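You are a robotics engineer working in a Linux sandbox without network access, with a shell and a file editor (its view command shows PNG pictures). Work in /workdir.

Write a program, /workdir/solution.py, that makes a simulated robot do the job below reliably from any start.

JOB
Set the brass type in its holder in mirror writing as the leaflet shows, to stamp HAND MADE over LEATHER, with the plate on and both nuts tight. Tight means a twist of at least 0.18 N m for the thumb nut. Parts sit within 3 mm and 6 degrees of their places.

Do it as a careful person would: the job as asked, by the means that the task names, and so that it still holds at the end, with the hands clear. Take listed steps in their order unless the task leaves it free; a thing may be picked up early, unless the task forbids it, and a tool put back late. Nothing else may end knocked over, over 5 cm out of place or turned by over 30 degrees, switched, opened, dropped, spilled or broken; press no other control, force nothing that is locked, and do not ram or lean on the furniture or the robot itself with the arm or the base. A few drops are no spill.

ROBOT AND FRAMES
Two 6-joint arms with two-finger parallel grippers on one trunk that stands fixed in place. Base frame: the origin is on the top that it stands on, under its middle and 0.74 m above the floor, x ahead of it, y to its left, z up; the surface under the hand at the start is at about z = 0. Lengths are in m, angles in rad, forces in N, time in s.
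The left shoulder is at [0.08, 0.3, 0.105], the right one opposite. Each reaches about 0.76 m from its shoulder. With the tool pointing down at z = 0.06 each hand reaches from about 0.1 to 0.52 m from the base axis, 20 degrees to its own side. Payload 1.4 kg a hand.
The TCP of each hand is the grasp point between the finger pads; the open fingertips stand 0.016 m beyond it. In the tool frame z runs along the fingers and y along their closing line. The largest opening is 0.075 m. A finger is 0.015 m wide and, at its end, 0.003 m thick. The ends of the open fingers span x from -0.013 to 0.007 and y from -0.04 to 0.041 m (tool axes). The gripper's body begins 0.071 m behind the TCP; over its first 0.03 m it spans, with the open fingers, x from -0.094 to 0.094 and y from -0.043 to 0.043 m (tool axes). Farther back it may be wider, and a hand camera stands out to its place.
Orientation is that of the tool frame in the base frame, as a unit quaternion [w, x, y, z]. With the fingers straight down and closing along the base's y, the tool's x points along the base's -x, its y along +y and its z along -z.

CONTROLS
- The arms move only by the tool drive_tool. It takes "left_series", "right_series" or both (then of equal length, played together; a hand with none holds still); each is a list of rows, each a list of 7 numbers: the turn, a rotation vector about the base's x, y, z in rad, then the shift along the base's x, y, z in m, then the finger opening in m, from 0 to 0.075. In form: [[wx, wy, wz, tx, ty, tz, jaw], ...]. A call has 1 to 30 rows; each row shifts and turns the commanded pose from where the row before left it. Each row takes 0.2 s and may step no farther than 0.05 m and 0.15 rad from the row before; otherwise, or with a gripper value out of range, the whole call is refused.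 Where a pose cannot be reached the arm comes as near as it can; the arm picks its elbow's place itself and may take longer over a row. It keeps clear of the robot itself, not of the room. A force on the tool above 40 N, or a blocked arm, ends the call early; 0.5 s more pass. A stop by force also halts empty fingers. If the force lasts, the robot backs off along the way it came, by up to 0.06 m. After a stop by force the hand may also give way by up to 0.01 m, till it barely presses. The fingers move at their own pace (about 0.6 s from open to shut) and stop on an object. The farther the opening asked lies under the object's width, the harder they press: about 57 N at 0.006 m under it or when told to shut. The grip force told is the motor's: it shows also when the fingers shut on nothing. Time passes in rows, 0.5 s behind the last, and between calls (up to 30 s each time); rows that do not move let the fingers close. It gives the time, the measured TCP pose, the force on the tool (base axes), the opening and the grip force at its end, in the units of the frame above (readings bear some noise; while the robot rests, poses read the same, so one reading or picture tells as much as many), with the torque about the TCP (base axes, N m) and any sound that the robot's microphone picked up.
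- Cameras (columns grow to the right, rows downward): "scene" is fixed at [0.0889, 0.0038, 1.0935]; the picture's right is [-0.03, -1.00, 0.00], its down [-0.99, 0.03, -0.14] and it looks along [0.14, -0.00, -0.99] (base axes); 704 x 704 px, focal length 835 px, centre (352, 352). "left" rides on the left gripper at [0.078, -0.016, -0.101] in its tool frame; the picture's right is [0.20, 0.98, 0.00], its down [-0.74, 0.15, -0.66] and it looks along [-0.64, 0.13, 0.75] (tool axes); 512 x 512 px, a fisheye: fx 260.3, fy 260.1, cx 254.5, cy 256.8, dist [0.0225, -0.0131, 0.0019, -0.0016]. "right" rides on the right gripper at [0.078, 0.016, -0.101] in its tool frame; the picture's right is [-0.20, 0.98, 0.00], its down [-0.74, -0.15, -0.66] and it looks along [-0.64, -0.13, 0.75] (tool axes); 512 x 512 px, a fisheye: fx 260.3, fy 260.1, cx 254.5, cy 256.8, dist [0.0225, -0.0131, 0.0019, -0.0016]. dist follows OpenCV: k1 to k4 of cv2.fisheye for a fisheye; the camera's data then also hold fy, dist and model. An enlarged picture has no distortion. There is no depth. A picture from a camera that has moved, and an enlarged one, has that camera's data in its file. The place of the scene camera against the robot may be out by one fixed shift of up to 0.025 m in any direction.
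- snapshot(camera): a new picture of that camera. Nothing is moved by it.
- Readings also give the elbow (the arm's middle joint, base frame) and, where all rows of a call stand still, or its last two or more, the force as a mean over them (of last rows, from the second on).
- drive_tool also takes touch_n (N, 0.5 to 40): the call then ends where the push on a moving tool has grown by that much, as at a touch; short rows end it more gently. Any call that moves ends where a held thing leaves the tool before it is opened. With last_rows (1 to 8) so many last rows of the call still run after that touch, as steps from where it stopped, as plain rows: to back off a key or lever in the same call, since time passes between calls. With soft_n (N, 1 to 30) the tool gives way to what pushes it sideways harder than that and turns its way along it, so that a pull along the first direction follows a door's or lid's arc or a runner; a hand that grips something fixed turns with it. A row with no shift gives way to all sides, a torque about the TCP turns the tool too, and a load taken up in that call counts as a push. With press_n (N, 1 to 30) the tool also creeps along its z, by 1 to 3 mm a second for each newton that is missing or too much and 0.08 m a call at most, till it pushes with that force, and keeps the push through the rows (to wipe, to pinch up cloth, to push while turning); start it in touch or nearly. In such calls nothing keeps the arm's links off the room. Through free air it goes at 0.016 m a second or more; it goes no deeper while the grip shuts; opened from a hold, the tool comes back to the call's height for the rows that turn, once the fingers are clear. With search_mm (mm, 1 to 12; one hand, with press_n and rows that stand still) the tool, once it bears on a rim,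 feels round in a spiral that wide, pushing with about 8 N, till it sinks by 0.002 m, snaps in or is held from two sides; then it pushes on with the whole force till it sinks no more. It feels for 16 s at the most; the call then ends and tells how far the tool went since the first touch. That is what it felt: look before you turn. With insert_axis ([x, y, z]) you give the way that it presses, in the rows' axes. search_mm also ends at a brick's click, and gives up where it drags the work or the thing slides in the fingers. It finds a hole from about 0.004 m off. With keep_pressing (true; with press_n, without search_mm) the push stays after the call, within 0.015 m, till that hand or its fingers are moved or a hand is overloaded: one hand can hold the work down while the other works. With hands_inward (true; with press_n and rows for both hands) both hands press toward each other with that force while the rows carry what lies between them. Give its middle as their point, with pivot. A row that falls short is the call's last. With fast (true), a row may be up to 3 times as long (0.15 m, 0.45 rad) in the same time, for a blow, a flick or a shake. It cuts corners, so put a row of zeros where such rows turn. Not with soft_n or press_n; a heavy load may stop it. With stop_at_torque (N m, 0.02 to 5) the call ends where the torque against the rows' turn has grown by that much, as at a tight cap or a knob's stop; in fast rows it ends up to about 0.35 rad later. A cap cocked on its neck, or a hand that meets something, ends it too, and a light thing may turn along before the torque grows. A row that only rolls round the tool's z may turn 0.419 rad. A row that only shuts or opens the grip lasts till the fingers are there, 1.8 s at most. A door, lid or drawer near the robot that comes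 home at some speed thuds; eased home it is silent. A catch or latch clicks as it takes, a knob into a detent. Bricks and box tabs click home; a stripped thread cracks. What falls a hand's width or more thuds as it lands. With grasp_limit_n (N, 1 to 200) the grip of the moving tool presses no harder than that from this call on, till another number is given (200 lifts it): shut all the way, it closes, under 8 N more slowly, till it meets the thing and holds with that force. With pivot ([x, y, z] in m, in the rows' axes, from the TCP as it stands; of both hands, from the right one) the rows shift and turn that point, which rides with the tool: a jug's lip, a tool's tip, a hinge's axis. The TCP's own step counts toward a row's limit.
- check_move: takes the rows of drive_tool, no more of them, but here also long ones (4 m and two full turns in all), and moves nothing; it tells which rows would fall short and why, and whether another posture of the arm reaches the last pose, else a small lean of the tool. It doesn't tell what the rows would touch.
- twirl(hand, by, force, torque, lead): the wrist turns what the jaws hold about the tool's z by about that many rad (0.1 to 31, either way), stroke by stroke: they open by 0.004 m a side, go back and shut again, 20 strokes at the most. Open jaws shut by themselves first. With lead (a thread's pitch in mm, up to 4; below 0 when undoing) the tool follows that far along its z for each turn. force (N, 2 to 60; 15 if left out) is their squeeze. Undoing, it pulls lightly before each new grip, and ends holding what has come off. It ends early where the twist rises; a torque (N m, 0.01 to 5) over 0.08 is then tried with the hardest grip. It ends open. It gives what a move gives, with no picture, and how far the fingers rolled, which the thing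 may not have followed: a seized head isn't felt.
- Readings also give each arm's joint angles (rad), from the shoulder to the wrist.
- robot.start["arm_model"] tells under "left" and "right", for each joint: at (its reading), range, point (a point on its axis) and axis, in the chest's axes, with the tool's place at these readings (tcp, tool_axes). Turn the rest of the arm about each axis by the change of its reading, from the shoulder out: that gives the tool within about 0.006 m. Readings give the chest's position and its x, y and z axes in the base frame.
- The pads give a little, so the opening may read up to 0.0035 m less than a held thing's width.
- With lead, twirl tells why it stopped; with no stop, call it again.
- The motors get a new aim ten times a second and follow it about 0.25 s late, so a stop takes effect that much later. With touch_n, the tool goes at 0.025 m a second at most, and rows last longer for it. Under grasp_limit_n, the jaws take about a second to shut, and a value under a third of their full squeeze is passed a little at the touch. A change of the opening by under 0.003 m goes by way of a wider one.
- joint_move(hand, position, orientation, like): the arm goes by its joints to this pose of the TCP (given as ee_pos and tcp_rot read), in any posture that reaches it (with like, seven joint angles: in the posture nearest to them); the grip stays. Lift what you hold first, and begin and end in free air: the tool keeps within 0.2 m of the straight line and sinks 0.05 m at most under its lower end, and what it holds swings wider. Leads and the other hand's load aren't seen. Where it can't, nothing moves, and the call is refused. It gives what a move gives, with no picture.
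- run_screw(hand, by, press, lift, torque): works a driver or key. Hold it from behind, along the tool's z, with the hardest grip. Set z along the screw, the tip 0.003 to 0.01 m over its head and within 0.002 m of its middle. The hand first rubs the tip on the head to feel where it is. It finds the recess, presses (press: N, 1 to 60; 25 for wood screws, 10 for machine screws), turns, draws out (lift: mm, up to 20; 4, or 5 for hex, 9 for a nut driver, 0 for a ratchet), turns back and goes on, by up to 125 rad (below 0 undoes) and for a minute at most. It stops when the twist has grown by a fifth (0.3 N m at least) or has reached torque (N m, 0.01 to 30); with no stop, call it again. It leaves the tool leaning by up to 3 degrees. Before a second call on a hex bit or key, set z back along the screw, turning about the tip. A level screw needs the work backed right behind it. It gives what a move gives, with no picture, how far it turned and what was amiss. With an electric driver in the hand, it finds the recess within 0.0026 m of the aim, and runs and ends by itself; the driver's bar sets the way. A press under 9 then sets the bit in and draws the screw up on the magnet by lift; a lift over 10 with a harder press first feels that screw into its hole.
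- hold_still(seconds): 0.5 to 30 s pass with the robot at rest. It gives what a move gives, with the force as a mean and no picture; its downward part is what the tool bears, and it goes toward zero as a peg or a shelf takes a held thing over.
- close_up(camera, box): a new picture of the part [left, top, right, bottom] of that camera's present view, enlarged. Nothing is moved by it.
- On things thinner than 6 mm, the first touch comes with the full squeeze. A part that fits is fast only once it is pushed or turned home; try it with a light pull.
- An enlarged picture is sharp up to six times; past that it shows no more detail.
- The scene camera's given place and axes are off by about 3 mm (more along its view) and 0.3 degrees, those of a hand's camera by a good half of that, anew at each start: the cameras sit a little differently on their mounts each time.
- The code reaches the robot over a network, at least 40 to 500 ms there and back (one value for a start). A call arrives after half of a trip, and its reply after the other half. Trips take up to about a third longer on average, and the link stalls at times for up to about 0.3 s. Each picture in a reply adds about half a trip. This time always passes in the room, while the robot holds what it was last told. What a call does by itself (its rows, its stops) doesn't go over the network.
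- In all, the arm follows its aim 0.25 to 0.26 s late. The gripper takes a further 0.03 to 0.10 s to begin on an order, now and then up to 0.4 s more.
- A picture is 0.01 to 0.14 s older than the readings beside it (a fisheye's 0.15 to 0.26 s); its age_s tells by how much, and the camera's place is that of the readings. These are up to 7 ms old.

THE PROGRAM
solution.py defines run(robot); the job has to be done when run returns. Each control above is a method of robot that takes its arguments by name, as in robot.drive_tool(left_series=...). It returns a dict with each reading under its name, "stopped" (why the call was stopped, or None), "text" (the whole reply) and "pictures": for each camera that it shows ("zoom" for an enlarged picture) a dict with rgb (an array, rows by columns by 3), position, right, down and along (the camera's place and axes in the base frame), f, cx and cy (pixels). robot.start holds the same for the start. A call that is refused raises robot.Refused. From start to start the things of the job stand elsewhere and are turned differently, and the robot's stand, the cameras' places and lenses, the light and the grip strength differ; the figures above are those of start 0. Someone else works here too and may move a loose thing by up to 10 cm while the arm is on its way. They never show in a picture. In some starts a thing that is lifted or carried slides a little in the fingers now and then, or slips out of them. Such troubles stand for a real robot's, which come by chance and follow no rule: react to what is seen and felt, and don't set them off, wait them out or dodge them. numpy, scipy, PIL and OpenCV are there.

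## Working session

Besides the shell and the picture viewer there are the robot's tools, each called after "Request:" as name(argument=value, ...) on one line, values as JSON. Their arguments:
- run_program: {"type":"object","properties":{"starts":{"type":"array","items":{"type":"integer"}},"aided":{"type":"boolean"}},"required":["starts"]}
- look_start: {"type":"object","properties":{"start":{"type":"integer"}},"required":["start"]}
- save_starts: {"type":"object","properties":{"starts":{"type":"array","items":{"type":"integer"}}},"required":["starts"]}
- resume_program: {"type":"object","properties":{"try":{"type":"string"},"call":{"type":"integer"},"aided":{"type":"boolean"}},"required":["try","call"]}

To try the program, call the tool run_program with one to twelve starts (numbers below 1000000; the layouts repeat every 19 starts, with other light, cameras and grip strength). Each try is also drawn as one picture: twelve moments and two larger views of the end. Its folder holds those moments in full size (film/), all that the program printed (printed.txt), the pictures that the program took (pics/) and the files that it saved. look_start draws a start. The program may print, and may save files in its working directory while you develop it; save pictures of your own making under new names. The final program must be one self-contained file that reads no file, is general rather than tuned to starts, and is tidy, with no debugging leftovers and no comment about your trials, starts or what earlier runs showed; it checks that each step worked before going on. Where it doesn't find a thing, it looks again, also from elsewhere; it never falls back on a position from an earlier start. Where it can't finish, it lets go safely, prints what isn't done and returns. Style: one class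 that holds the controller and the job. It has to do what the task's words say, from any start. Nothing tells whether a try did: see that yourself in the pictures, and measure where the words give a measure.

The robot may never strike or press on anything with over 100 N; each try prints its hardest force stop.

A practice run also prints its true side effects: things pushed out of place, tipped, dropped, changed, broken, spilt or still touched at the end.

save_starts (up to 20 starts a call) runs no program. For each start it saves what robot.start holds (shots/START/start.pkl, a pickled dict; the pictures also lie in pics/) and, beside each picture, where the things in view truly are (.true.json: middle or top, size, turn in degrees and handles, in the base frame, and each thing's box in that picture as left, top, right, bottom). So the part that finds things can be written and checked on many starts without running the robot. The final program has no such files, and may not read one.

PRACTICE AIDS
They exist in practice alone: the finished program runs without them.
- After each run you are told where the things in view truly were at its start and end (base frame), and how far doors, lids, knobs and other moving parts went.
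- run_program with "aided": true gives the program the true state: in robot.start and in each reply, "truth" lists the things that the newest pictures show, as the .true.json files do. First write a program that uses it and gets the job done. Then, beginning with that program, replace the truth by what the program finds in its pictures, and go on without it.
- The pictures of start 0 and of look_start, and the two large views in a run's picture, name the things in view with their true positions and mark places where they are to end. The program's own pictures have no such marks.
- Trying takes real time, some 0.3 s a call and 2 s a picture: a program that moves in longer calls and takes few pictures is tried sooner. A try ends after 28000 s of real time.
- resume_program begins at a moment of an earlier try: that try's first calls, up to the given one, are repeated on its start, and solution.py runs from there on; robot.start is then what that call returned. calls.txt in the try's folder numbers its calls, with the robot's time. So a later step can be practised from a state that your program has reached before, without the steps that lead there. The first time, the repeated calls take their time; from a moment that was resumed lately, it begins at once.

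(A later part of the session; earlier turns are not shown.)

```bash
cd /workdir; sed -n 1,225p src/h_look.py
```

```text
    # ------------------------------------------------------------ looking

    def picture(self, name, lens, points=None, rim=0):
        """A camera's whole view, or the part of it round the points, short of its rim, enlarged."""
        if points is None:
            return view_of(self.robot.snapshot(camera=name)["pictures"][name])
        uv = pixels(lens, points).clip(rim, lens.size - rim)
        half = max(np.ptp(uv, axis=0).max() / 2, lens.size[0] / 12 + 1)
        middle = ((uv.max(0) + uv.min(0)) / 2).clip(rim + half, lens.size - rim - half)
        corners = [int(b) for b in (*(middle - half), *(middle + half))]
        return view_of(self.robot.close_up(camera=name, box=corners)["pictures"]["zoom"])

    def look(self, arm, points=None):
        """A picture from the hand, with the fingers as all that blocks it."""
        view = self.picture(arm.name, changed(arm.lens, pose=true_camera(arm, arm.q)), points, rim=70)
        arm.q = joint_angles(arm.side, view.read @ inv(arm.mount))
        view.pose, view.tool = true_camera(arm, arm.q), true_tool(arm, arm.q)
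        view.blockers = finger_solids(view.tool, arm.held.width if arm.held else arm.width)
        return view

    def among(self, view, middle, half, without=None):
        """The view with whatever stands between the camera and the place round middle as blockers."""
        probes = middle + box_corners(*[np.linspace(-half, half, 5)] * 3)
        solids = placed(np.eye(4), self.solids(without), -0.0005)
        near = [s for s in solids if hidden(placed(np.eye(4), [s], half / 4), probes, view.pose[:3, 3]).any()]
        decoys = outlines_of([part for part in self.parts if part is not without], 0.002) + placed(self.leaflet, LEAFLET.solids)
        decoys += placed(self.holder, self.mounted(plate=False), 0.002) + placed(np.eye(4), view.blockers, 0.002)
        faces = [s for pocket in self.filled for s in placed(self.holder @ PIECE_SEATS[pocket], [LETTER_FIELD])]
        return changed(view, blockers=view.blockers + placed(np.eye(4), near, -0.001), decoys=decoys, faces=faces,
                       ground=[FLOOR] + solids + placed(self.slab, BARS))

    def dressed_holder(self):
        """The holder's edges, with those of what has been put on it."""
        lines = [apply(PIECE_SEATS[pocket], loop(o, PIECE_FACE)) for pocket in self.filled for o in OUTLINES[POCKETS[pocket]]]
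        lines += [apply(PLATE_SEAT, loop(o, z)) for o in PLATE_OUTLINES for z in (0, -PLATE_THICKNESS) if self.plate_on]
        solids = [s for pocket in self.filled for s in placed(PIECE_SEATS[pocket], PIECES[None].solids, 0.0012)]
        solids += placed(PLATE_SEAT, PLATE.solids) * self.plate_on
        solids += [s for stud in self.nuts_on for s in placed(NUT_SEATS[stud], [NUT_KIND.box], 0.002)]
        return with_edges(HOLDER, lines, 0.003, solids)

    def orient_holder(self, sightings):
        """Turns the empty holder's pose round if the gap shows in the other row."""
        votes = sum(way * refine([view], MIDDLE_POCKET, T @ half, spread(1e-4, 0.01), 0).share
                    for view, T in sightings for way, half in ((1, np.eye(4)), (-1, HALF_TURN)))
        note("holder votes %.2f of %d" % (votes, len(sightings)))
        if votes < 0 and not self.filled:
            self.holder = self.holder @ HALF_TURN

    def scene_views(self):
        """The scene camera's whole view and enlarged tiles of the table; the first time, finds the fixed things."""
        whole = self.picture("scene", None)
        whole.pose = self.scene_shift @ whole.read
        first = self.leaflet is None
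        if first:
            fit = find_slab(whole)
            if fit.share < 0.5:
                raise Trouble("the slab is not found")
            self.slab = fit.pose
        tiles, half = [], np.array([0.15, 0.12])
        for middle in box_corners((-0.19, 0.09), np.linspace(-0.44, 0.44, 5), (0,))[:, :2] + self.slab[:2, 3]:
            corners = box_corners(*zip(middle - half - 0.015, middle + half + 0.015), (0, 0.03))
            if in_view(whole, pixels(whole, box_corners(*np.linspace(middle - half, middle + half, 5).T, (0,)))).any():
                tiles.append(changed(self.picture("scene", whole, corners), low=middle - half, high=middle + half))
        if first:
            slab = refine(tiles, SLAB, self.slab, spread(0.01, (0.2, 0.2, 2)), 0.002).pose
            self.scene_shift = shift(z=SLAB_TOP - slab[2, 3]) @ self.scene_shift
            self.slab = levelled(pose(slab[:3, :3], (*slab[:2, 3], SLAB_TOP)))
        for view in [whole, *tiles]:
            view.pose = self.scene_shift @ view.read
        if first:
            fit = find_leaflet(whole, self.slab)
            if fit.share < 0.5:
                raise Trouble("the leaflet is not found")
            self.leaflet = fit.pose
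        for view in [whole, *tiles]:
            view.blockers = placed(self.leaflet, LEAFLET.solids, 0.002) + placed(self.slab, SLAB.solids, -0.002) \
                + self.stands()[:-1] + [s for arm in self.arms for s in arm_solids(arm)]
        return whole, tiles

    def find_holder(self, whole, tiles):
        """Looks for the holder in a whole view and its enlarged tiles; tells whether it is there."""
        shape, fits = self.dressed_holder(), []
        if self.holder is not None and still_there(tiles, shape, self.holder):
            return True
        for fit in find_long_part(whole, tiles, shape, self.slab, 360 if self.filled else 180):
            T = bedded(whole, self.slab, fit.pose)
            fits.append(changed(refine(fit.views, shape, T, spread((0.01, 0.01, 0.003), (0.7, 0.7, 2)), 0.0015),
                                views=fit.views))
        fit = best_of(fits)
        note("holder", [round(f.share, 2) for f in fits])
        if fit.share < 0.5:
            return False
        before, self.holder = self.holder, bedded(whole, self.slab, fit.pose)
        if before is not None and apart(before, self.holder) < 0.01 and before[:3, 0] @ self.holder[:3, 0] < -0.99:
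            self.holder = self.holder @ HALF_TURN
        elif before is None or apart(before, self.holder) >= 0.01:
            self.orient_holder([(view, fit.pose) for view in fit.views])
        return True

    def overviews(self):
        """Each half of the slab as a hand's camera shows it from high up."""
        for arm in self.arms:
            for q in self.viewpoints(arm, apply(self.slab, (-0.12 * arm.side, 0, 0.08)), 0.06)[:1]:
                self.park(but=arm)
                self.travel(arm, q, WIDE_OPEN)
                yield self.look(arm)

    def survey(self):
        """Looks the whole table over: with the scene camera, and with the hands' for what that does not show."""
        self.park()
        whole, tiles = self.scene_views()
        if not self.plate_on and not (self.plate and self.plate.on_bars and still_there(tiles, PLATE, self.plate.pose)):
            self.plate = find_plate(whole, tiles, self.slab)
        on_top = [self.plate] if self.plate and not self.plate_on and not self.plate.on_bars else []
        masked = [changed(view, blockers=view.blockers + outlines_of(on_top, 0.001)) for view in [whole, *tiles]]
        if not self.find_holder(masked[0], masked[1:]) and not any(self.find_holder(view, [view]) for view in self.overviews()):
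            raise Trouble("the holder is not found")
        for view in tiles:
            view.blockers += placed(self.holder, HOLDER.solids[:1] + self.mounted(), 0.001)
            view.blockers += outlines_of([self.plate] if self.plate and not self.plate_on else [], 0.001)
        before, self.parts = self.parts, []
        self.admit(part for part in before if part.askew)
        self.admit(part for part in small_parts(tiles, self.slab)
                   if all(np.linalg.norm((part.pose[:3, 3] - place)[:2]) > 0.008 for place in self.doubted))
        self.admit(part for part in before if part.seen_close and self.lacking(part.kind) > 0)
        note("survey", [k.name for k in self.missing()], [(p.letter or p.kind.name, p.pose[:3, 3].round(3).tolist()) for p in self.parts])
        for arm in self.arms:
            if not arm.calibrated:
                self.calibrate(arm)
        for view in self.overviews() if self.plate is None else ():
            if plate := find_plate(view, [view], self.slab):
                self.plate = plate
                break
        self.sweep(tiles)
        stock = [*SPARES, *(letter for pocket, letter in POCKETS.items() if pocket not in self.filled)]
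        letters = [part.letter for part in self.parts]
        for part in self.parts:
            if not part.seen_close and letters.count(part.letter) > stock.count(part.letter):
                part.letter = None

    def admit(self, parts):
        """Adds to the loose parts those that are new, and for which there is room where they seem to lie."""
        for part in parts:
            if all(apart(part.pose, other.pose) > 0.014 for other in self.parts) \
                    and (part.askew or distance(self.solids() + placed(self.slab, BARS), part.pose[:3, 3]) > 0.002):
                self.parts.append(part)

    def lacking(self, kind):
        """How many parts of this kind are not accounted for."""
        loose = len(POCKETS) + len(SPARES) - len(self.filled) if kind is PIECE_KIND else len(STUDS) - len(self.nuts_on)
        return loose - sum(part.kind is kind for part in self.parts)

    def missing(self):
        return [kind for kind in (PIECE_KIND, NUT_KIND) if self.lacking(kind) > 0]

    def forget(self, part, near=None):
        """Strikes a part off the loose ones; if it is lost, it is looked for near that place first."""
        self.parts = [other for other in self.parts if other is not part]
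        self.doubted += [] if near is None else [near]

    def viewpoints(self, arm, point, margin):
        """Joint readings at which the hand's camera looks down on the point, the steepest first."""
        room, found = self.obstacles(arm), []
        angles = np.arange(8) * np.pi / 4 + min(1.0, 5 * self.unrest) * self.random.random()
        for lean, heading, roll in itertools.product((0.15, 0.45, 0.75), angles, angles):
            R = rz(heading) @ ry(lean) @ DOWN @ rz(roll)
            q = readings_for(arm, pose(R, point + R @ (0.035, 0, -0.14)))
            if leeway(q) > 0.15 and self.clearance(arm, q, WIDE_OPEN, room) > margin:
                eye = true_camera(arm, q)[:3, 3]
                if (steep := unit(eye - point)[2]) > 0.6 and not hidden(self.solids(), point[None] + 0.02 * UP, eye)[0]:
                    found.append((steep, q))
        return [q for _, q in sorted(found, key=lambda f: -f[0])]

    def nearest_viewpoints(self, point):
        """The arm that is best placed to look at the point, and its viewpoints."""
        for arm in sorted(self.arms, key=lambda arm: 0.12 * arm.parked - arm.side * point[1]):
            if options := self.viewpoints(arm, point, 0.025):
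                return arm, options
        return None, []

    def calibrate(self, arm):
        """Finds how far the arm truly is from its readings, from views of the holder and the plate."""
        tilt = 0.1 if self.holder[2, 2] > 0.9999 else 0.5
        marks = [Record(shape=self.dressed_holder(), pose=self.holder, cov=spread((0.001, 0.001, 0.0005), (tilt, tilt, 0.2)))]
        if self.plate and self.plate.on_bars and not self.plate_on:
            marks.append(Record(shape=PLATE, pose=self.plate.pose, cov=spread((0.0015, 0.0015, 0.0007), 0.25)))
        places = [apply(mark.pose, (x, 0, 0)) for mark in marks for x in (0, -0.08, 0.08)]
        options = [q for place in places for q in self.viewpoints(arm, place, 0.045)]
        views, sightings, agree = [], [], []

        def sighted(view, *doubt):
            found = []
            for k, mark in enumerate(marks):
                view.pose = true_camera(arm, view.q)
                fit = find_near(view, mark.shape, mark.pose, *doubt)
                note("cal", arm.name, k, "share %.2f" % fit.share, getattr(fit, "count", 0), (twist_of(inv(mark.pose) @ fit.pose) * MMDEG).round(1) if fit.share else "")
                if fit.share > 0.65 and fit.count > 150:
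                    found.append((view.q, k, changed(fit, pose=inv(view.pose) @ fit.pose, view=view)))
            return found

        self.park(but=arm)
        while options and len(views) < 12 and len({id(q) for (q, _, _), good in zip(sightings, agree) if good}) < 6:
            self.travel(arm, max(options, key=lambda q: min(np.linalg.norm((q - view.q) * (2, 2, 2, 1, 1, 0.7))
                                                            for view in views)) if views else options[0], WIDE_OPEN)
            views.append(changed(self.look(arm), q=arm.q))
            views[-1].blockers += placed(self.leaflet, LEAFLET.solids) + self.stands()[:-1]
            shot("cal", views[-1], [])
            sightings += sighted(views[-1], *((0.018, 3.5, 200) if sum(agree) < 6 else (0.008, 2, 80)))
            agree = solve_arm(arm, marks, sightings)
        sightings = [sighting for view in views for sighting in sighted(view, 0.003, 0.7, 10)]
        agree = solve_arm(arm, marks, sightings)
        note("calibrated", np.array(agree, int), (arm.error * 1000).round(0))
        if len({id(q) for (q, _, _), good in zip(sightings, agree) if good}) < 4:
            arm.error, arm.from_world = np.zeros_like(arm.error), np.eye(4)
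            raise Trouble(f"the {arm.name} arm is not calibrated")
        self.orient_holder([(fit.view, fit.view.pose @ fit.pose) for _, k, fit in sightings if k == 0])
        arm.calibrated = True

    def sweep(self, views):
        """Looks with the hands' cameras till nothing is missing: where a part was lost, and where these views show nothing."""
        cells = apply(self.slab, box_corners(np.arange(-0.5, 0.51, 0.025), np.arange(-0.3, 0.23, 0.025), (0,)))
        cells[:, 2] = floor_under(self.slab, cells) + 0.008
        cells = cells[(distance(self.stands() + placed(self.leaflet, LEAFLET.solids), cells) > 0.005) & (cells[:, 0] > 0.0)]
        under = distance(self.solids(), cells) < 0.003
```

```bash
cd /workdir; sed -n 226,440p src/h_look.py
```

```text
        cells[under, 2] = 0.04

        def shown(view):
            inside = ((cells[:, :2] > view.low) & (cells[:, :2] < view.high)).all(1)
            return inside & np.all([in_sight(view, cells + d) for d in box_corners(*[(-0.01, 0.01)] * 2, (0.004,))], axis=0)

        likely = np.where(np.any([shown(view) for view in views], axis=0) | under, 0.01, 1.0)
        likely *= np.exp(-np.maximum(beyond(self.slab, SLAB_HALF, cells) - 0.05, 0) / 0.03)
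        for place in self.doubted[-3:]:
            likely += 5 * np.exp(-np.linalg.norm((cells - place)[:, :2], axis=1) / 0.04)
        near = np.linalg.norm(cells[:, None, :2] - cells[:, :2], axis=2)
        for _ in range(24):
            worth = (near < 0.06) @ likely
            if not self.missing() or worth.max() < 1.5 and self.wanted():
                break
            current = next((arm.side for arm in self.arms if not arm.parked), 0)
            k = np.argmax(worth * np.where(cells[:, 1] * current < -0.08, 0.4, 1))
            arm, options = self.nearest_viewpoints(cells[k])
            if options:
                self.park(but=arm)
                self.travel(arm, options[int(min(self.unrest, 0.6) * self.random.random() * len(options))], WIDE_OPEN)
                view = self.look(arm, cells[k] + at_height(ring(0.095), 0.01))
                view.low, view.high = cells[k, :2] - 0.09, cells[k, :2] + 0.09
                self.add_parts(view, cells[k])
                likely[shown(self.among(view, cells[k], 0.1))] *= 0.03
            likely *= np.interp(near[k], (0.03, 0.06, 0.08), (0.1, 0.4, 1))

    def add_parts(self, view, middle):
        """Adds the missing parts that a hand's view shows round the middle."""
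        self.refit_holder(view, middle)
        known = len(self.parts)
        self.admit(small_parts([self.among(view, middle, 0.1)], self.slab))
        for kind in self.missing():
            self.admit(stray_parts(self.among(view, middle, 0.1), kind))
        for part in self.parts[known:]:
            part.seen_close = True
        note("sweep", middle.round(3), [(p.letter or p.kind.name, p.askew, p.pose[:3, 3].round(3).tolist()) for p in self.parts[known:]])
        shot("sweep", view, [(p.kind.shape, p.pose) for p in self.parts[known:]])

    def refit_holder(self, view, place):
        """Measures the holder anew, if it is near the place and shows well."""
        if beyond(self.holder, HOLDER_HALF, place) < 0.05:
            fit = find_near(view, self.dressed_holder(), self.holder, 0.003, 0.7, 20)
            self.holder = fit.pose if fit.share > 0.6 and fit.count > 100 else self.holder

    def refit_small(self, arm, part):
        """A close view of a piece or a nut, and the part's fit in it: at rest, unless it shows better askew."""
        middle = part.pose[:3, 3]
        view = self.look(arm, middle + box_corners(*[(-1, 1)] * 3) * (0.034 if part.askew else 0.024))
        if part.askew:
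            self.refit_holder(view, middle)
        view = self.among(view, middle, 0.03, part)
        fit = part_at(view, part.kind, middle, self.slab, 0.016, FROM_HAND)
        if part.askew or fit.score < 0.68:
            eye = part.seen_from if part.askew else view.pose[:3, 3]
            tipped = part_askew(view, part.kind, eye, middle, 0.008 if part.askew else 0.012)
            room = fit.score > 0 and distance(view.ground, fit.pose[:3, 3]) > 0.002
            note("tipped %.2f %.0f" % (tipped.score, tipped.worth), "rest %.2f %.0f" % (fit.score, room and worth_of(view, part.kind, fit)))
            part.askew, part.seen_from = not room or tipped.worth > 1.15 * max(0.0, worth_of(view, part.kind, fit)), eye
            fit = tipped if part.askew else fit
        return view, fit

    def relocate(self, arm, part):
        """Finds a loose part anew from close by."""
        kind, before, middle = part.kind, part.pose, part.pose[:3, 3]
        if kind is PLATE_KIND:
            fit = find_near(view := self.look(arm), PLATE, before, 0.006, 1.5 if part.on_bars else 4, 40 if part.on_bars else 160)
            fit.score, fit.letter = fit.share, None
        else:
            view, fit = self.refit_small(arm, part)
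        note("relocate", part.letter, getattr(fit, "letter", 0), "score %.2f" % fit.score, (twist_of(inv(before) @ fit.pose) * MMDEG).round(1) if fit.score > 0 else "", "ASKEW" * bool(part.askew))
        shot("rel", view, [(PIECES[fit.letter] if kind is PIECE_KIND else kind.shape, fit.pose)] if fit.score > 0 else [])
        if fit.score < kind.least_score:
            self.forget(part, middle)
            raise Trouble(f"a {kind.name} is not where it was")
        part.pose, part.seen_close = fit.pose, True
        if part.letter and not fit.letter and angle(before[:3, 2], fit.pose[:3, 2]) < 0.5:
            part.pose = fit.pose @ (HALF_TURN if before[:3, 1] @ fit.pose[:3, 1] < 0 else np.eye(4))
        else:
            part.letter = fit.letter
        if kind is not PLATE_KIND and not part.askew:
            lowest = apply(part.pose, kind.corners)[:, 2].min()
            above = lowest - min((0.0, SLAB_TOP), key=lambda floor: abs(lowest - floor))
            part.pose = pose(part.pose[:3, :3], along_ray(view, part.pose[:3, 3], part.pose[2, 3] - above))
            note("above %.1f" % (above * 1000), "moved", ((part.pose - before)[:3, 3] * 1000).round(1))

    def look_closer(self, parts):
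        """Measures one of the parts from close by, for want of a way to take any of them."""
        for part in parts:
            arm, options = self.nearest_viewpoints(part.pose[:3, 3]) if not part.seen_close else (None, [])
            if options:
                self.park(but=arm)
                self.travel(arm, options[len(options) // 3], WIDE_OPEN)
                return self.relocate(arm, part)
        for part in parts:
            self.forget(part, part.pose[:3, 3])
        raise Trouble("no part that is needed is found within reach")

    def fit_held(self, arm, view):
        """Measures how the part sits in the fingers, unless it still shows where it was measured."""
        held, kind = arm.held, arm.held.part.kind
        shape, upright, pad = shape_of(held.part), pose(DOWN), shift(*DOWN @ PAD)
        near, T = in_frame(view, upright @ inv(view.tool)), upright @ held.pose
        if held.share:
            fit = refine([near], shape, T, spread(0.00008, 0.2), 0)
            note("same %.2f of %.2f" % (fit.share, held.share), (twist_of(inv(T) @ fit.pose) * MMDEG).round(2))
            if fit.share > held.share - 0.13:
                return
        cell, doubt = max(0.0004, pixel_size(near, T[:3, 3])), sighted_spread(near, T, 0.003, 0.0002, 0.3)
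        fit = best_of(refine([near], shape, B, doubt, 0.0008, T) for _, B in [(0, T), *search(near, shape, [T], 0.004, cell, 1)])
        note("held near %.2f" % fit.share)
        if fit.share < 0.82:
            poses = [shift(z=dz) @ pad @ pose(ry(a)) @ inv(pad) @ T for dz in (0, -0.003, 0.003, -0.007)
                     for a in np.radians(np.arange(-45, 46, 3 if kind is PLATE_KIND else 5))]
            slid = [refine([near], shape, B, upright_spread(B, (0.003, 0.002, 0.003), (1, 4, 1)), 0.0012)
                    for _, B in search(near, shape, poses, 0.012, cell, 8)]
            fit = max([fit, *slid], key=lambda other: (other.share - 0.06 * (other is not fit)) * other.count ** 0.25)
        note("held share %.2f n %d" % (fit.share, fit.count), (twist_of(inv(held.pose) @ inv(upright) @ fit.pose) * MMDEG).round(2), "y %.2f" % (1000 * fit.pose[1, 3]))
        if fit.share < 0.5:
            shot("heldbad", view, [(shape, view.tool @ held.pose)])
            raise Trouble(f"the {kind.name} is not seen in the fingers")
        held.pose, held.share = inv(upright) @ fit.pose, fit.share

    def inspect(self, arm):
        """Measures the held part in a picture of its own, and gives that."""
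        part, T = arm.held.part, true_tool(arm, arm.q) @ arm.held.pose
        view = self.look(arm, None if part.kind is PLATE_KIND else T[:3, 3] + box_corners(*[(-0.02, 0.02)] * 3))
        self.fit_held(arm, view)
        shot("held", view, [(shape_of(part), view.tool @ arm.held.pose)])
        return view

    @staticmethod
    def read_held(arm, view):
        """Reads the held piece's letter, if its face shows."""
        part, T = arm.held.part, view.tool @ arm.held.pose
        if part.kind is PIECE_KIND and T[:3, 2] @ unit(view.pose[:3, 3] - T[:3, 3]) > 0.35:
            likeness, letter, turned = (guesses := read_letter(view, T))[0]
            note("held letter", part.letter, letter, "%.2f" % likeness)
            if legible(guesses) and abs(turned[:3, 0] @ T[:3, 0]) > 0.9:
                kept = letter in SAME_HALF_TURNED
                part.letter, arm.held.pose = letter, arm.held.pose if kept else inv(view.tool) @ turned

    def fit_holder(self, view):
        fit = find_near(view, self.dressed_holder(), self.holder, 0.003, 0.7, 8)
        note("holder share %.2f" % fit.share, getattr(fit, "count", 0), (twist_of(inv(self.holder) @ fit.pose) * MMDEG).round(2) if fit.share else "")
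        if fit.share < 0.5:
            shot("holderbad", view, [(self.dressed_holder(), self.holder)])
            raise Trouble("the holder is not where it was")
        self.holder = fit.pose

    def sight(self, arm, seat):
        """Measures the held part and the holder in one picture; gives the part's pose over its seat."""
        held, part = arm.held, arm.held.part
        middle = (true_tool(arm, arm.q) @ held.pose)[:3, 3]
        points = np.r_[middle + box_corners(*[(-0.016, 0.016)] * 3),
                       apply(self.holder, seat[:3, 3] * (1, 1, 0) + at_height(ring(0.08 if part.kind is NUT_KIND else 0.042), 0))]
        view = self.look(arm, None if part.kind is PLATE_KIND else points)
        self.fit_held(arm, view if part.kind is PLATE_KIND else self.among(view, middle, 0.02, part))
        T = view.tool @ held.pose
        self.fit_holder(changed(view, blockers=view.blockers + placed(T, part.kind.shape.solids, 0.0007)))
        shot("sight", view, [(shape_of(part), T), (self.dressed_holder(), self.holder)])
        return inv(self.holder @ seat) @ view.tool @ held.fix @ held.pose

    def check_pockets(self, arm, pockets):
        """Makes sure with the hand's camera that each of these pockets has the right piece home in it."""
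        view = self.look(arm, apply(self.holder, at_height(ring(0.05, centre=np.mean(pockets, axis=0)), 0.005)))
        self.fit_holder(view)
        for pocket in pockets:
            T, letter = self.holder @ PIECE_SEATS[pocket], POCKETS[pocket]
            others = [s for other in self.filled - {pocket} for s in placed(PIECE_SEATS[other], PIECES[None].solids)]
            among = changed(view, blockers=view.blockers + placed(self.holder, others + HOLDER.solids))
            fit = refine([among], PIECES[letter], T, spread((0.002, 0.002, 0.0001), 1), 0.001)
            off, guesses = twist_of(inv(T) @ fit.pose), read_letter(view, fit.pose)
            likeness = max(value for value, same, B in guesses if same == letter and B[:3, 0] @ T[:3, 0] > 0.9)
            note("seated", letter, "share %.2f" % fit.share, (off * MMDEG).round(2), "%.2f" % likeness, guesses[0][1], "%.2f" % guesses[0][0])
            if fit.share < 0.55 or abs(off[:3]).max() > 0.0028 or np.linalg.norm(off[3:]) > 0.08 \
                    or legible(guesses) and guesses[0][0] > likeness + 0.06:
                shot("seatedbad", view, [(PIECES[letter], fit.pose)])
                self.filled.remove(pocket)
                self.doubted.append(T[:3, 3])
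        shot("seated", view, [(self.dressed_holder(), self.holder)])
        if not self.filled >= set(pockets):
            raise Trouble("a piece is not home in its pocket")

    def check_plate(self, arm):
        """Makes sure with the hand's camera that the plate lies flat on the holder."""
        view = self.look(arm)
        self.fit_holder(changed(view, blockers=view.blockers + placed(self.holder @ PLATE_SEAT, PLATE.solids, 0.001)))
        view.blockers += placed(self.holder, self.mounted() + HOLDER.solids)
        fit = find_near(view, PLATE, self.holder @ PLATE_SEAT, 0.002, 0.7, 10)
        corners = apply(inv(self.holder @ PLATE_SEAT) @ fit.pose, PLATE_KIND.corners) if fit.share > 0.5 else np.inf
        note("plate share %.2f" % fit.share, fit.share and (twist_of(inv(self.holder @ PLATE_SEAT) @ fit.pose) * MMDEG).round(2))
        shot("plate", view, [(PLATE, fit.pose)] if fit.share else [])
        if abs(corners - PLATE_KIND.corners).max() > 0.003:
            raise Trouble("the plate is not flat on the holder")
        self.plate_on = True

    def nut_height(self, arm, stud):
        """How high the nut on this stud stands over the plate."""
        view = self.look(arm, apply(self.holder, at_height(ring(0.06, centre=stud), 0.005)))
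        self.fit_holder(view)
        seat = self.holder @ NUT_SEATS[stud]
        fit = best_of(refine([view], NUT, seat @ shift(z=z), spread((0.0007, 0.0007, 0.002), 1), 0.001)
                      for z in np.arange(0, 0.009, 0.0015))
        note("nut share %.2f" % fit.share, (twist_of(inv(seat) @ fit.pose) * MMDEG).round(2))
        shot("nut", view, [(NUT, fit.pose), (self.dressed_holder(), self.holder)])
        if fit.share < 0.5:
            del self.nuts_on[stud]
            self.doubted.append(seat[:3, 3])
            raise Trouble("a nut is not on its stud")
        return (inv(seat) @ fit.pose)[2, 3]
```

```bash
cd /workdir; cat src/i_plan.py
```

```text
    # ------------------------------------------------------------ planning

    def seats(self, part):
        """The free seats on the holder that the part may take, as (place, pose)."""
        if part.kind is PLATE_KIND:
            return [(None, PLATE_SEAT), (None, PLATE_SEAT @ HALF_TURN)]
        if part.kind is NUT_KIND:
            return [(stud, seat @ pose(R)) for stud, seat in NUT_SEATS.items() if stud not in self.nuts_on
                    for R in headings(np.eye(3), 360, 30)]
        turns = [np.eye(4)] + [HALF_TURN] * (part.letter in SAME_HALF_TURNED)
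        free = [pocket for pocket, letter in POCKETS.items() if pocket not in self.filled and part.letter in (letter, None)]
        return [(pocket, PIECE_SEATS[pocket] @ T) for pocket in free[:3] for T in turns]

    def stages(self, part):
        """The ways of putting the part down, at the freest spot of each zone of the table."""
        kind = part.kind
        local = box_corners(np.arange(-0.32, 0.321, 0.01), np.arange(-0.23, 0.1, 0.01), (0,))
        cells = apply(self.slab, local)
        cells[:, 2] = floor_under(self.slab, cells)
        things = [s for s in self.solids(part) if distance([s], apply(self.slab, (0, 0, -0.006))) > 0]
        room = stacked(things + placed(self.slab, BARS))
        free = np.minimum(gaps(room, cells + 0.011 * UP), abs(beyond(self.slab, SLAB_HALF, cells)) + 0.012)
        worth = np.minimum(free, 0.06) - 0.05 * np.linalg.norm(cells - self.holder[:3, 3], axis=1)
        worth += self.unrest * 0.02 * self.random.random(len(cells))
        zones = (local[:, 0] + 0.325) // 0.13 * 2 + (local[:, 1] > -SLAB_HALF[1])
        best = [np.argmax(np.where(zones == zone, worth, -1)) for zone in np.unique(zones)]
        radius = np.linalg.norm(kind.corners[:, :2], axis=1).max()
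        return [Record(pose=resting(kind.corners, R, cells[k], cells[k, 2]), rest=rest, floor=cells[k, 2],
                       cost=0.5 * np.linalg.norm(cells[k] - part.pose[:3, 3]) + 0.01 / min(free[k], 0.06))
                for k in best if free[k] > radius + 0.02
                for rest, base in enumerate(kind.rests[:3]) for R in headings(base, 360, 30)]

    def strain(self, arm, T, opening, room):
        """How near to its limits and to obstacles the arm comes on its way down to T; infinite if too near."""
        low = readings_for(arm, T)
        if leeway(low) < 0.07 or leeway(high := readings_for(arm, shift(z=HOVER) @ T)) < 0.07:
            return np.inf
        gap = np.inf
        for q in (low, 0.7 * low + 0.3 * high, high):
            if (gap := min(gap, self.clearance(arm, q, opening, room))) < 0.0005:
                return np.inf
        failed = sum(math.exp(-8 * ((q - high) ** 2).sum()) for other, q in self.shunned if other == arm.name)
        return 0.04 / min(leeway(low), leeway(high)) + 0.0006 / gap + 35 * max(0.0, 0.055 - elbow_room(arm, low)) \
            + 2.5 * failed + self.unrest * self.random.random()

    @staticmethod
    def detour(arm, T):
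        """The cost of getting to the tool pose T from where the arm is."""
        return 0.4 * arm.parked + 0.06 * abs(readings_for(arm, T) - arm.q).sum()

    def best_target(self, task, arm, grip, moves):
        """The cheapest place for a part in this grip: its seat, or a stage from which fewer moves seat it."""
        best, kind = Record(cost=np.inf), task.part.kind
        if moves == 1:
            for place, seat in self.seats(task.part):
                R = seat[:3, :3] @ grip.pose[:3, :3]
                if abs(R[2, 1]) < 0.2 and kind.leans[0] < math.atan2(-R[2, 0], -R[2, 2]) < kind.leans[1]:
                    T = self.holder @ shift(z=max(kind.release, 0.003) + 2 * task.slack) @ seat @ grip.pose
                    cost = max(self.strain(arm, T, grip.width + more, task.room) for more in (-0.002, 0.008))
                    best = Record(cost=cost, place=place, seat=seat) if cost < best.cost else best
            return best
        for stage in task.stages:
            known = task.costs.get(key := (id(stage), moves - 1), moves - 2)
            if stage.rest and moves == 2 or 1 + stage.cost + known >= best.cost:
                continue
            for T in settings_down(kind, stage, grip.pose):
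                cost = 1 + stage.cost + 2 * angle(T[:3, 2], stage.pose[:3, 2]) ** 2
                if cost + known < best.cost:
                    cost += self.strain(arm, T @ grip.pose, grip.width + GAP, task.room)
                if cost + known < best.cost:
                    if key not in task.costs:
                        task.costs[key] = known = self.best_grip(task, stage.pose, kind.grips[stage.rest], moves - 1).cost
                    best = Record(cost=cost + known, stage=stage, pose=T, seat=None) if cost + known < best.cost else best
        return best

    def best_grip(self, task, T, grips, moves, to_beat=None):
        """The cheapest grip on the part at the pose T from which that many moves seat it.

        With a plan to beat this is the first move, and the way from where the arms are counts too.
        """
        best = to_beat or Record(cost=np.inf)
        for grip, arm in itertools.product(sorted(grips, key=lambda grip: grip.cost), self.arms):
            key, cost = (id(grip.plain), arm.name, moves), grip.cost
            if cost + task.costs.get(key, moves - 1) >= best.cost:
                continue
            cost += self.strain(arm, T @ grip.approach, grip.opening, task.room)
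            cost += self.detour(arm, T @ grip.approach) if to_beat else 0
            if cost + moves - 1 < best.cost:
                if key not in task.costs:
                    task.costs[key] = self.best_target(task, arm, grip.plain, moves).cost
                if cost + task.costs[key] < best.cost:
                    best = Record(cost=cost + task.costs[key], part=task.part, arm=arm, grip=grip, moves=moves)
        return best

    def task_for(self, part, moves, slack=0.0):
        """What planning needs to know about one part; slack is how far the fingers may brush what is there."""
        return Record(part=part, room=self.obstacles(without=part) + np.float32((0, 0, 0, slack)), slack=slack,
                      costs={}, stages=self.stages(part) if moves > 1 else [])

    def plan_moves(self, parts, slack):
        """The part that is the easiest to seat, with the arm and the grip for its first move; or None."""
        best = Record(cost=np.inf)
        parts = sorted(parts, key=lambda part: min(apart(part.pose, true_tool(arm, arm.q)) + arm.parked for arm in self.arms))
        for cramped, moves in itertools.product((False, True), (1, 2, 3, 4)):
            for part in parts:
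                grips = grips_on(part.kind, part.pose[:3, :3])
                grips = cramped_grips(grips, part.pose[2, :3]) if cramped else grips
                before, best = best, self.best_grip(self.task_for(part, moves, slack), part.pose, grips, moves, best)
                if moves > 1 and best is not before:
                    break
            if best.cost < 2.5 + (1.5 + 2 * self.unrest) * moves:
                break
        return best if best.cost < np.inf else None

    def plan_grab(self, parts, slack):
        """The easiest way of just getting hold of one of the parts, so as to set it down in the open; or None."""
        best = Record(cost=np.inf)
        for part in parts:
            room = self.task_for(part, 1, slack).room
            for grip, arm in itertools.product(grabs_on(part), self.arms):
                T = part.pose @ grip.pose
                cost = grip.cost + self.detour(arm, T)
                if cost < best.cost and (cost := cost + self.strain(arm, T, grip.opening, room)) < best.cost:
                    best = Record(cost=cost, part=part, arm=arm, grip=grip, moves=0)
        return best if best.cost < np.inf else None

    def plan(self, parts, slack=0.0):
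        """What to take next, and how: first what lies askew, last what cannot be seated from where it lies; or None."""
        small = [part for part in parts if part.kind is not PLATE_KIND]
        return self.plan_grab([part for part in small if part.askew], slack + 0.001) \
            or self.plan_moves([part for part in parts if not part.askew or part.kind is PLATE_KIND], slack) \
            or self.plan_grab([part for part in small if part.seen_close], slack + 0.002)

    def open_place_for(self, arm):
        """Where a part can be let go of just as it was taken up, but for its heading; or None."""
        held, best = arm.held, Record(cost=np.inf)
        task, taken = self.task_for(held.part, 2), held.taken_at @ held.pose
        for stage in task.stages:
            T = resting(held.part.kind.corners, stage.pose[:3, :3] @ taken[:3, :3], stage.pose[:3, 3], stage.floor)
            T = shift(z=max(0.002, stage.floor + 0.011 - apply(T @ inv(held.pose), PAD)[2])) @ T
            if not stage.rest and stage.cost < best.cost:
                cost = stage.cost + self.strain(arm, T @ inv(held.pose), arm.width + 2 * GAP, task.room)
                best = Record(cost=cost, stage=stage, pose=T, seat=None) if cost < best.cost else best
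        return best if best.cost < np.inf else None

    def target_for(self, arm, first=1):
        """Where the held part goes next."""
        held = arm.held
        grip = Record(pose=inv(held.pose), width=held.width)
        for moves, slack in itertools.product(range(first, 5), (0, 0.0015)):
            best = self.best_target(self.task_for(held.part, moves, slack), arm, grip, moves)
            if best.cost < np.inf:
                return best
        return None

    def stroke_round(self, stud):
        """The arm that can turn farthest round a stud, and its tool's poses on the holder for one such stroke."""
        room, strokes = self.obstacles(), []
        poses = [NUT_SEATS[stud] @ pose(rz(-a)) @ NUT_GRIP for a in np.arange(0, 4 * np.pi, STROKE_STEP)]
        for arm in self.arms:
            runs = itertools.groupby(poses, lambda T: self.strain(arm, self.holder @ T, NUT_OPENING, room) < np.inf)
            strokes += [(arm, list(run)[1:-1]) for free, run in runs if free]
        arm, stroke = max(strokes, key=lambda s: len(s[1]) * (1.3 - 0.3 * s[0].parked), default=(None, []))
        note("stroke", arm and arm.name, len(stroke))
        if len(stroke) < 7:
            raise Trouble("a nut is out of reach")
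        return arm, stroke
```

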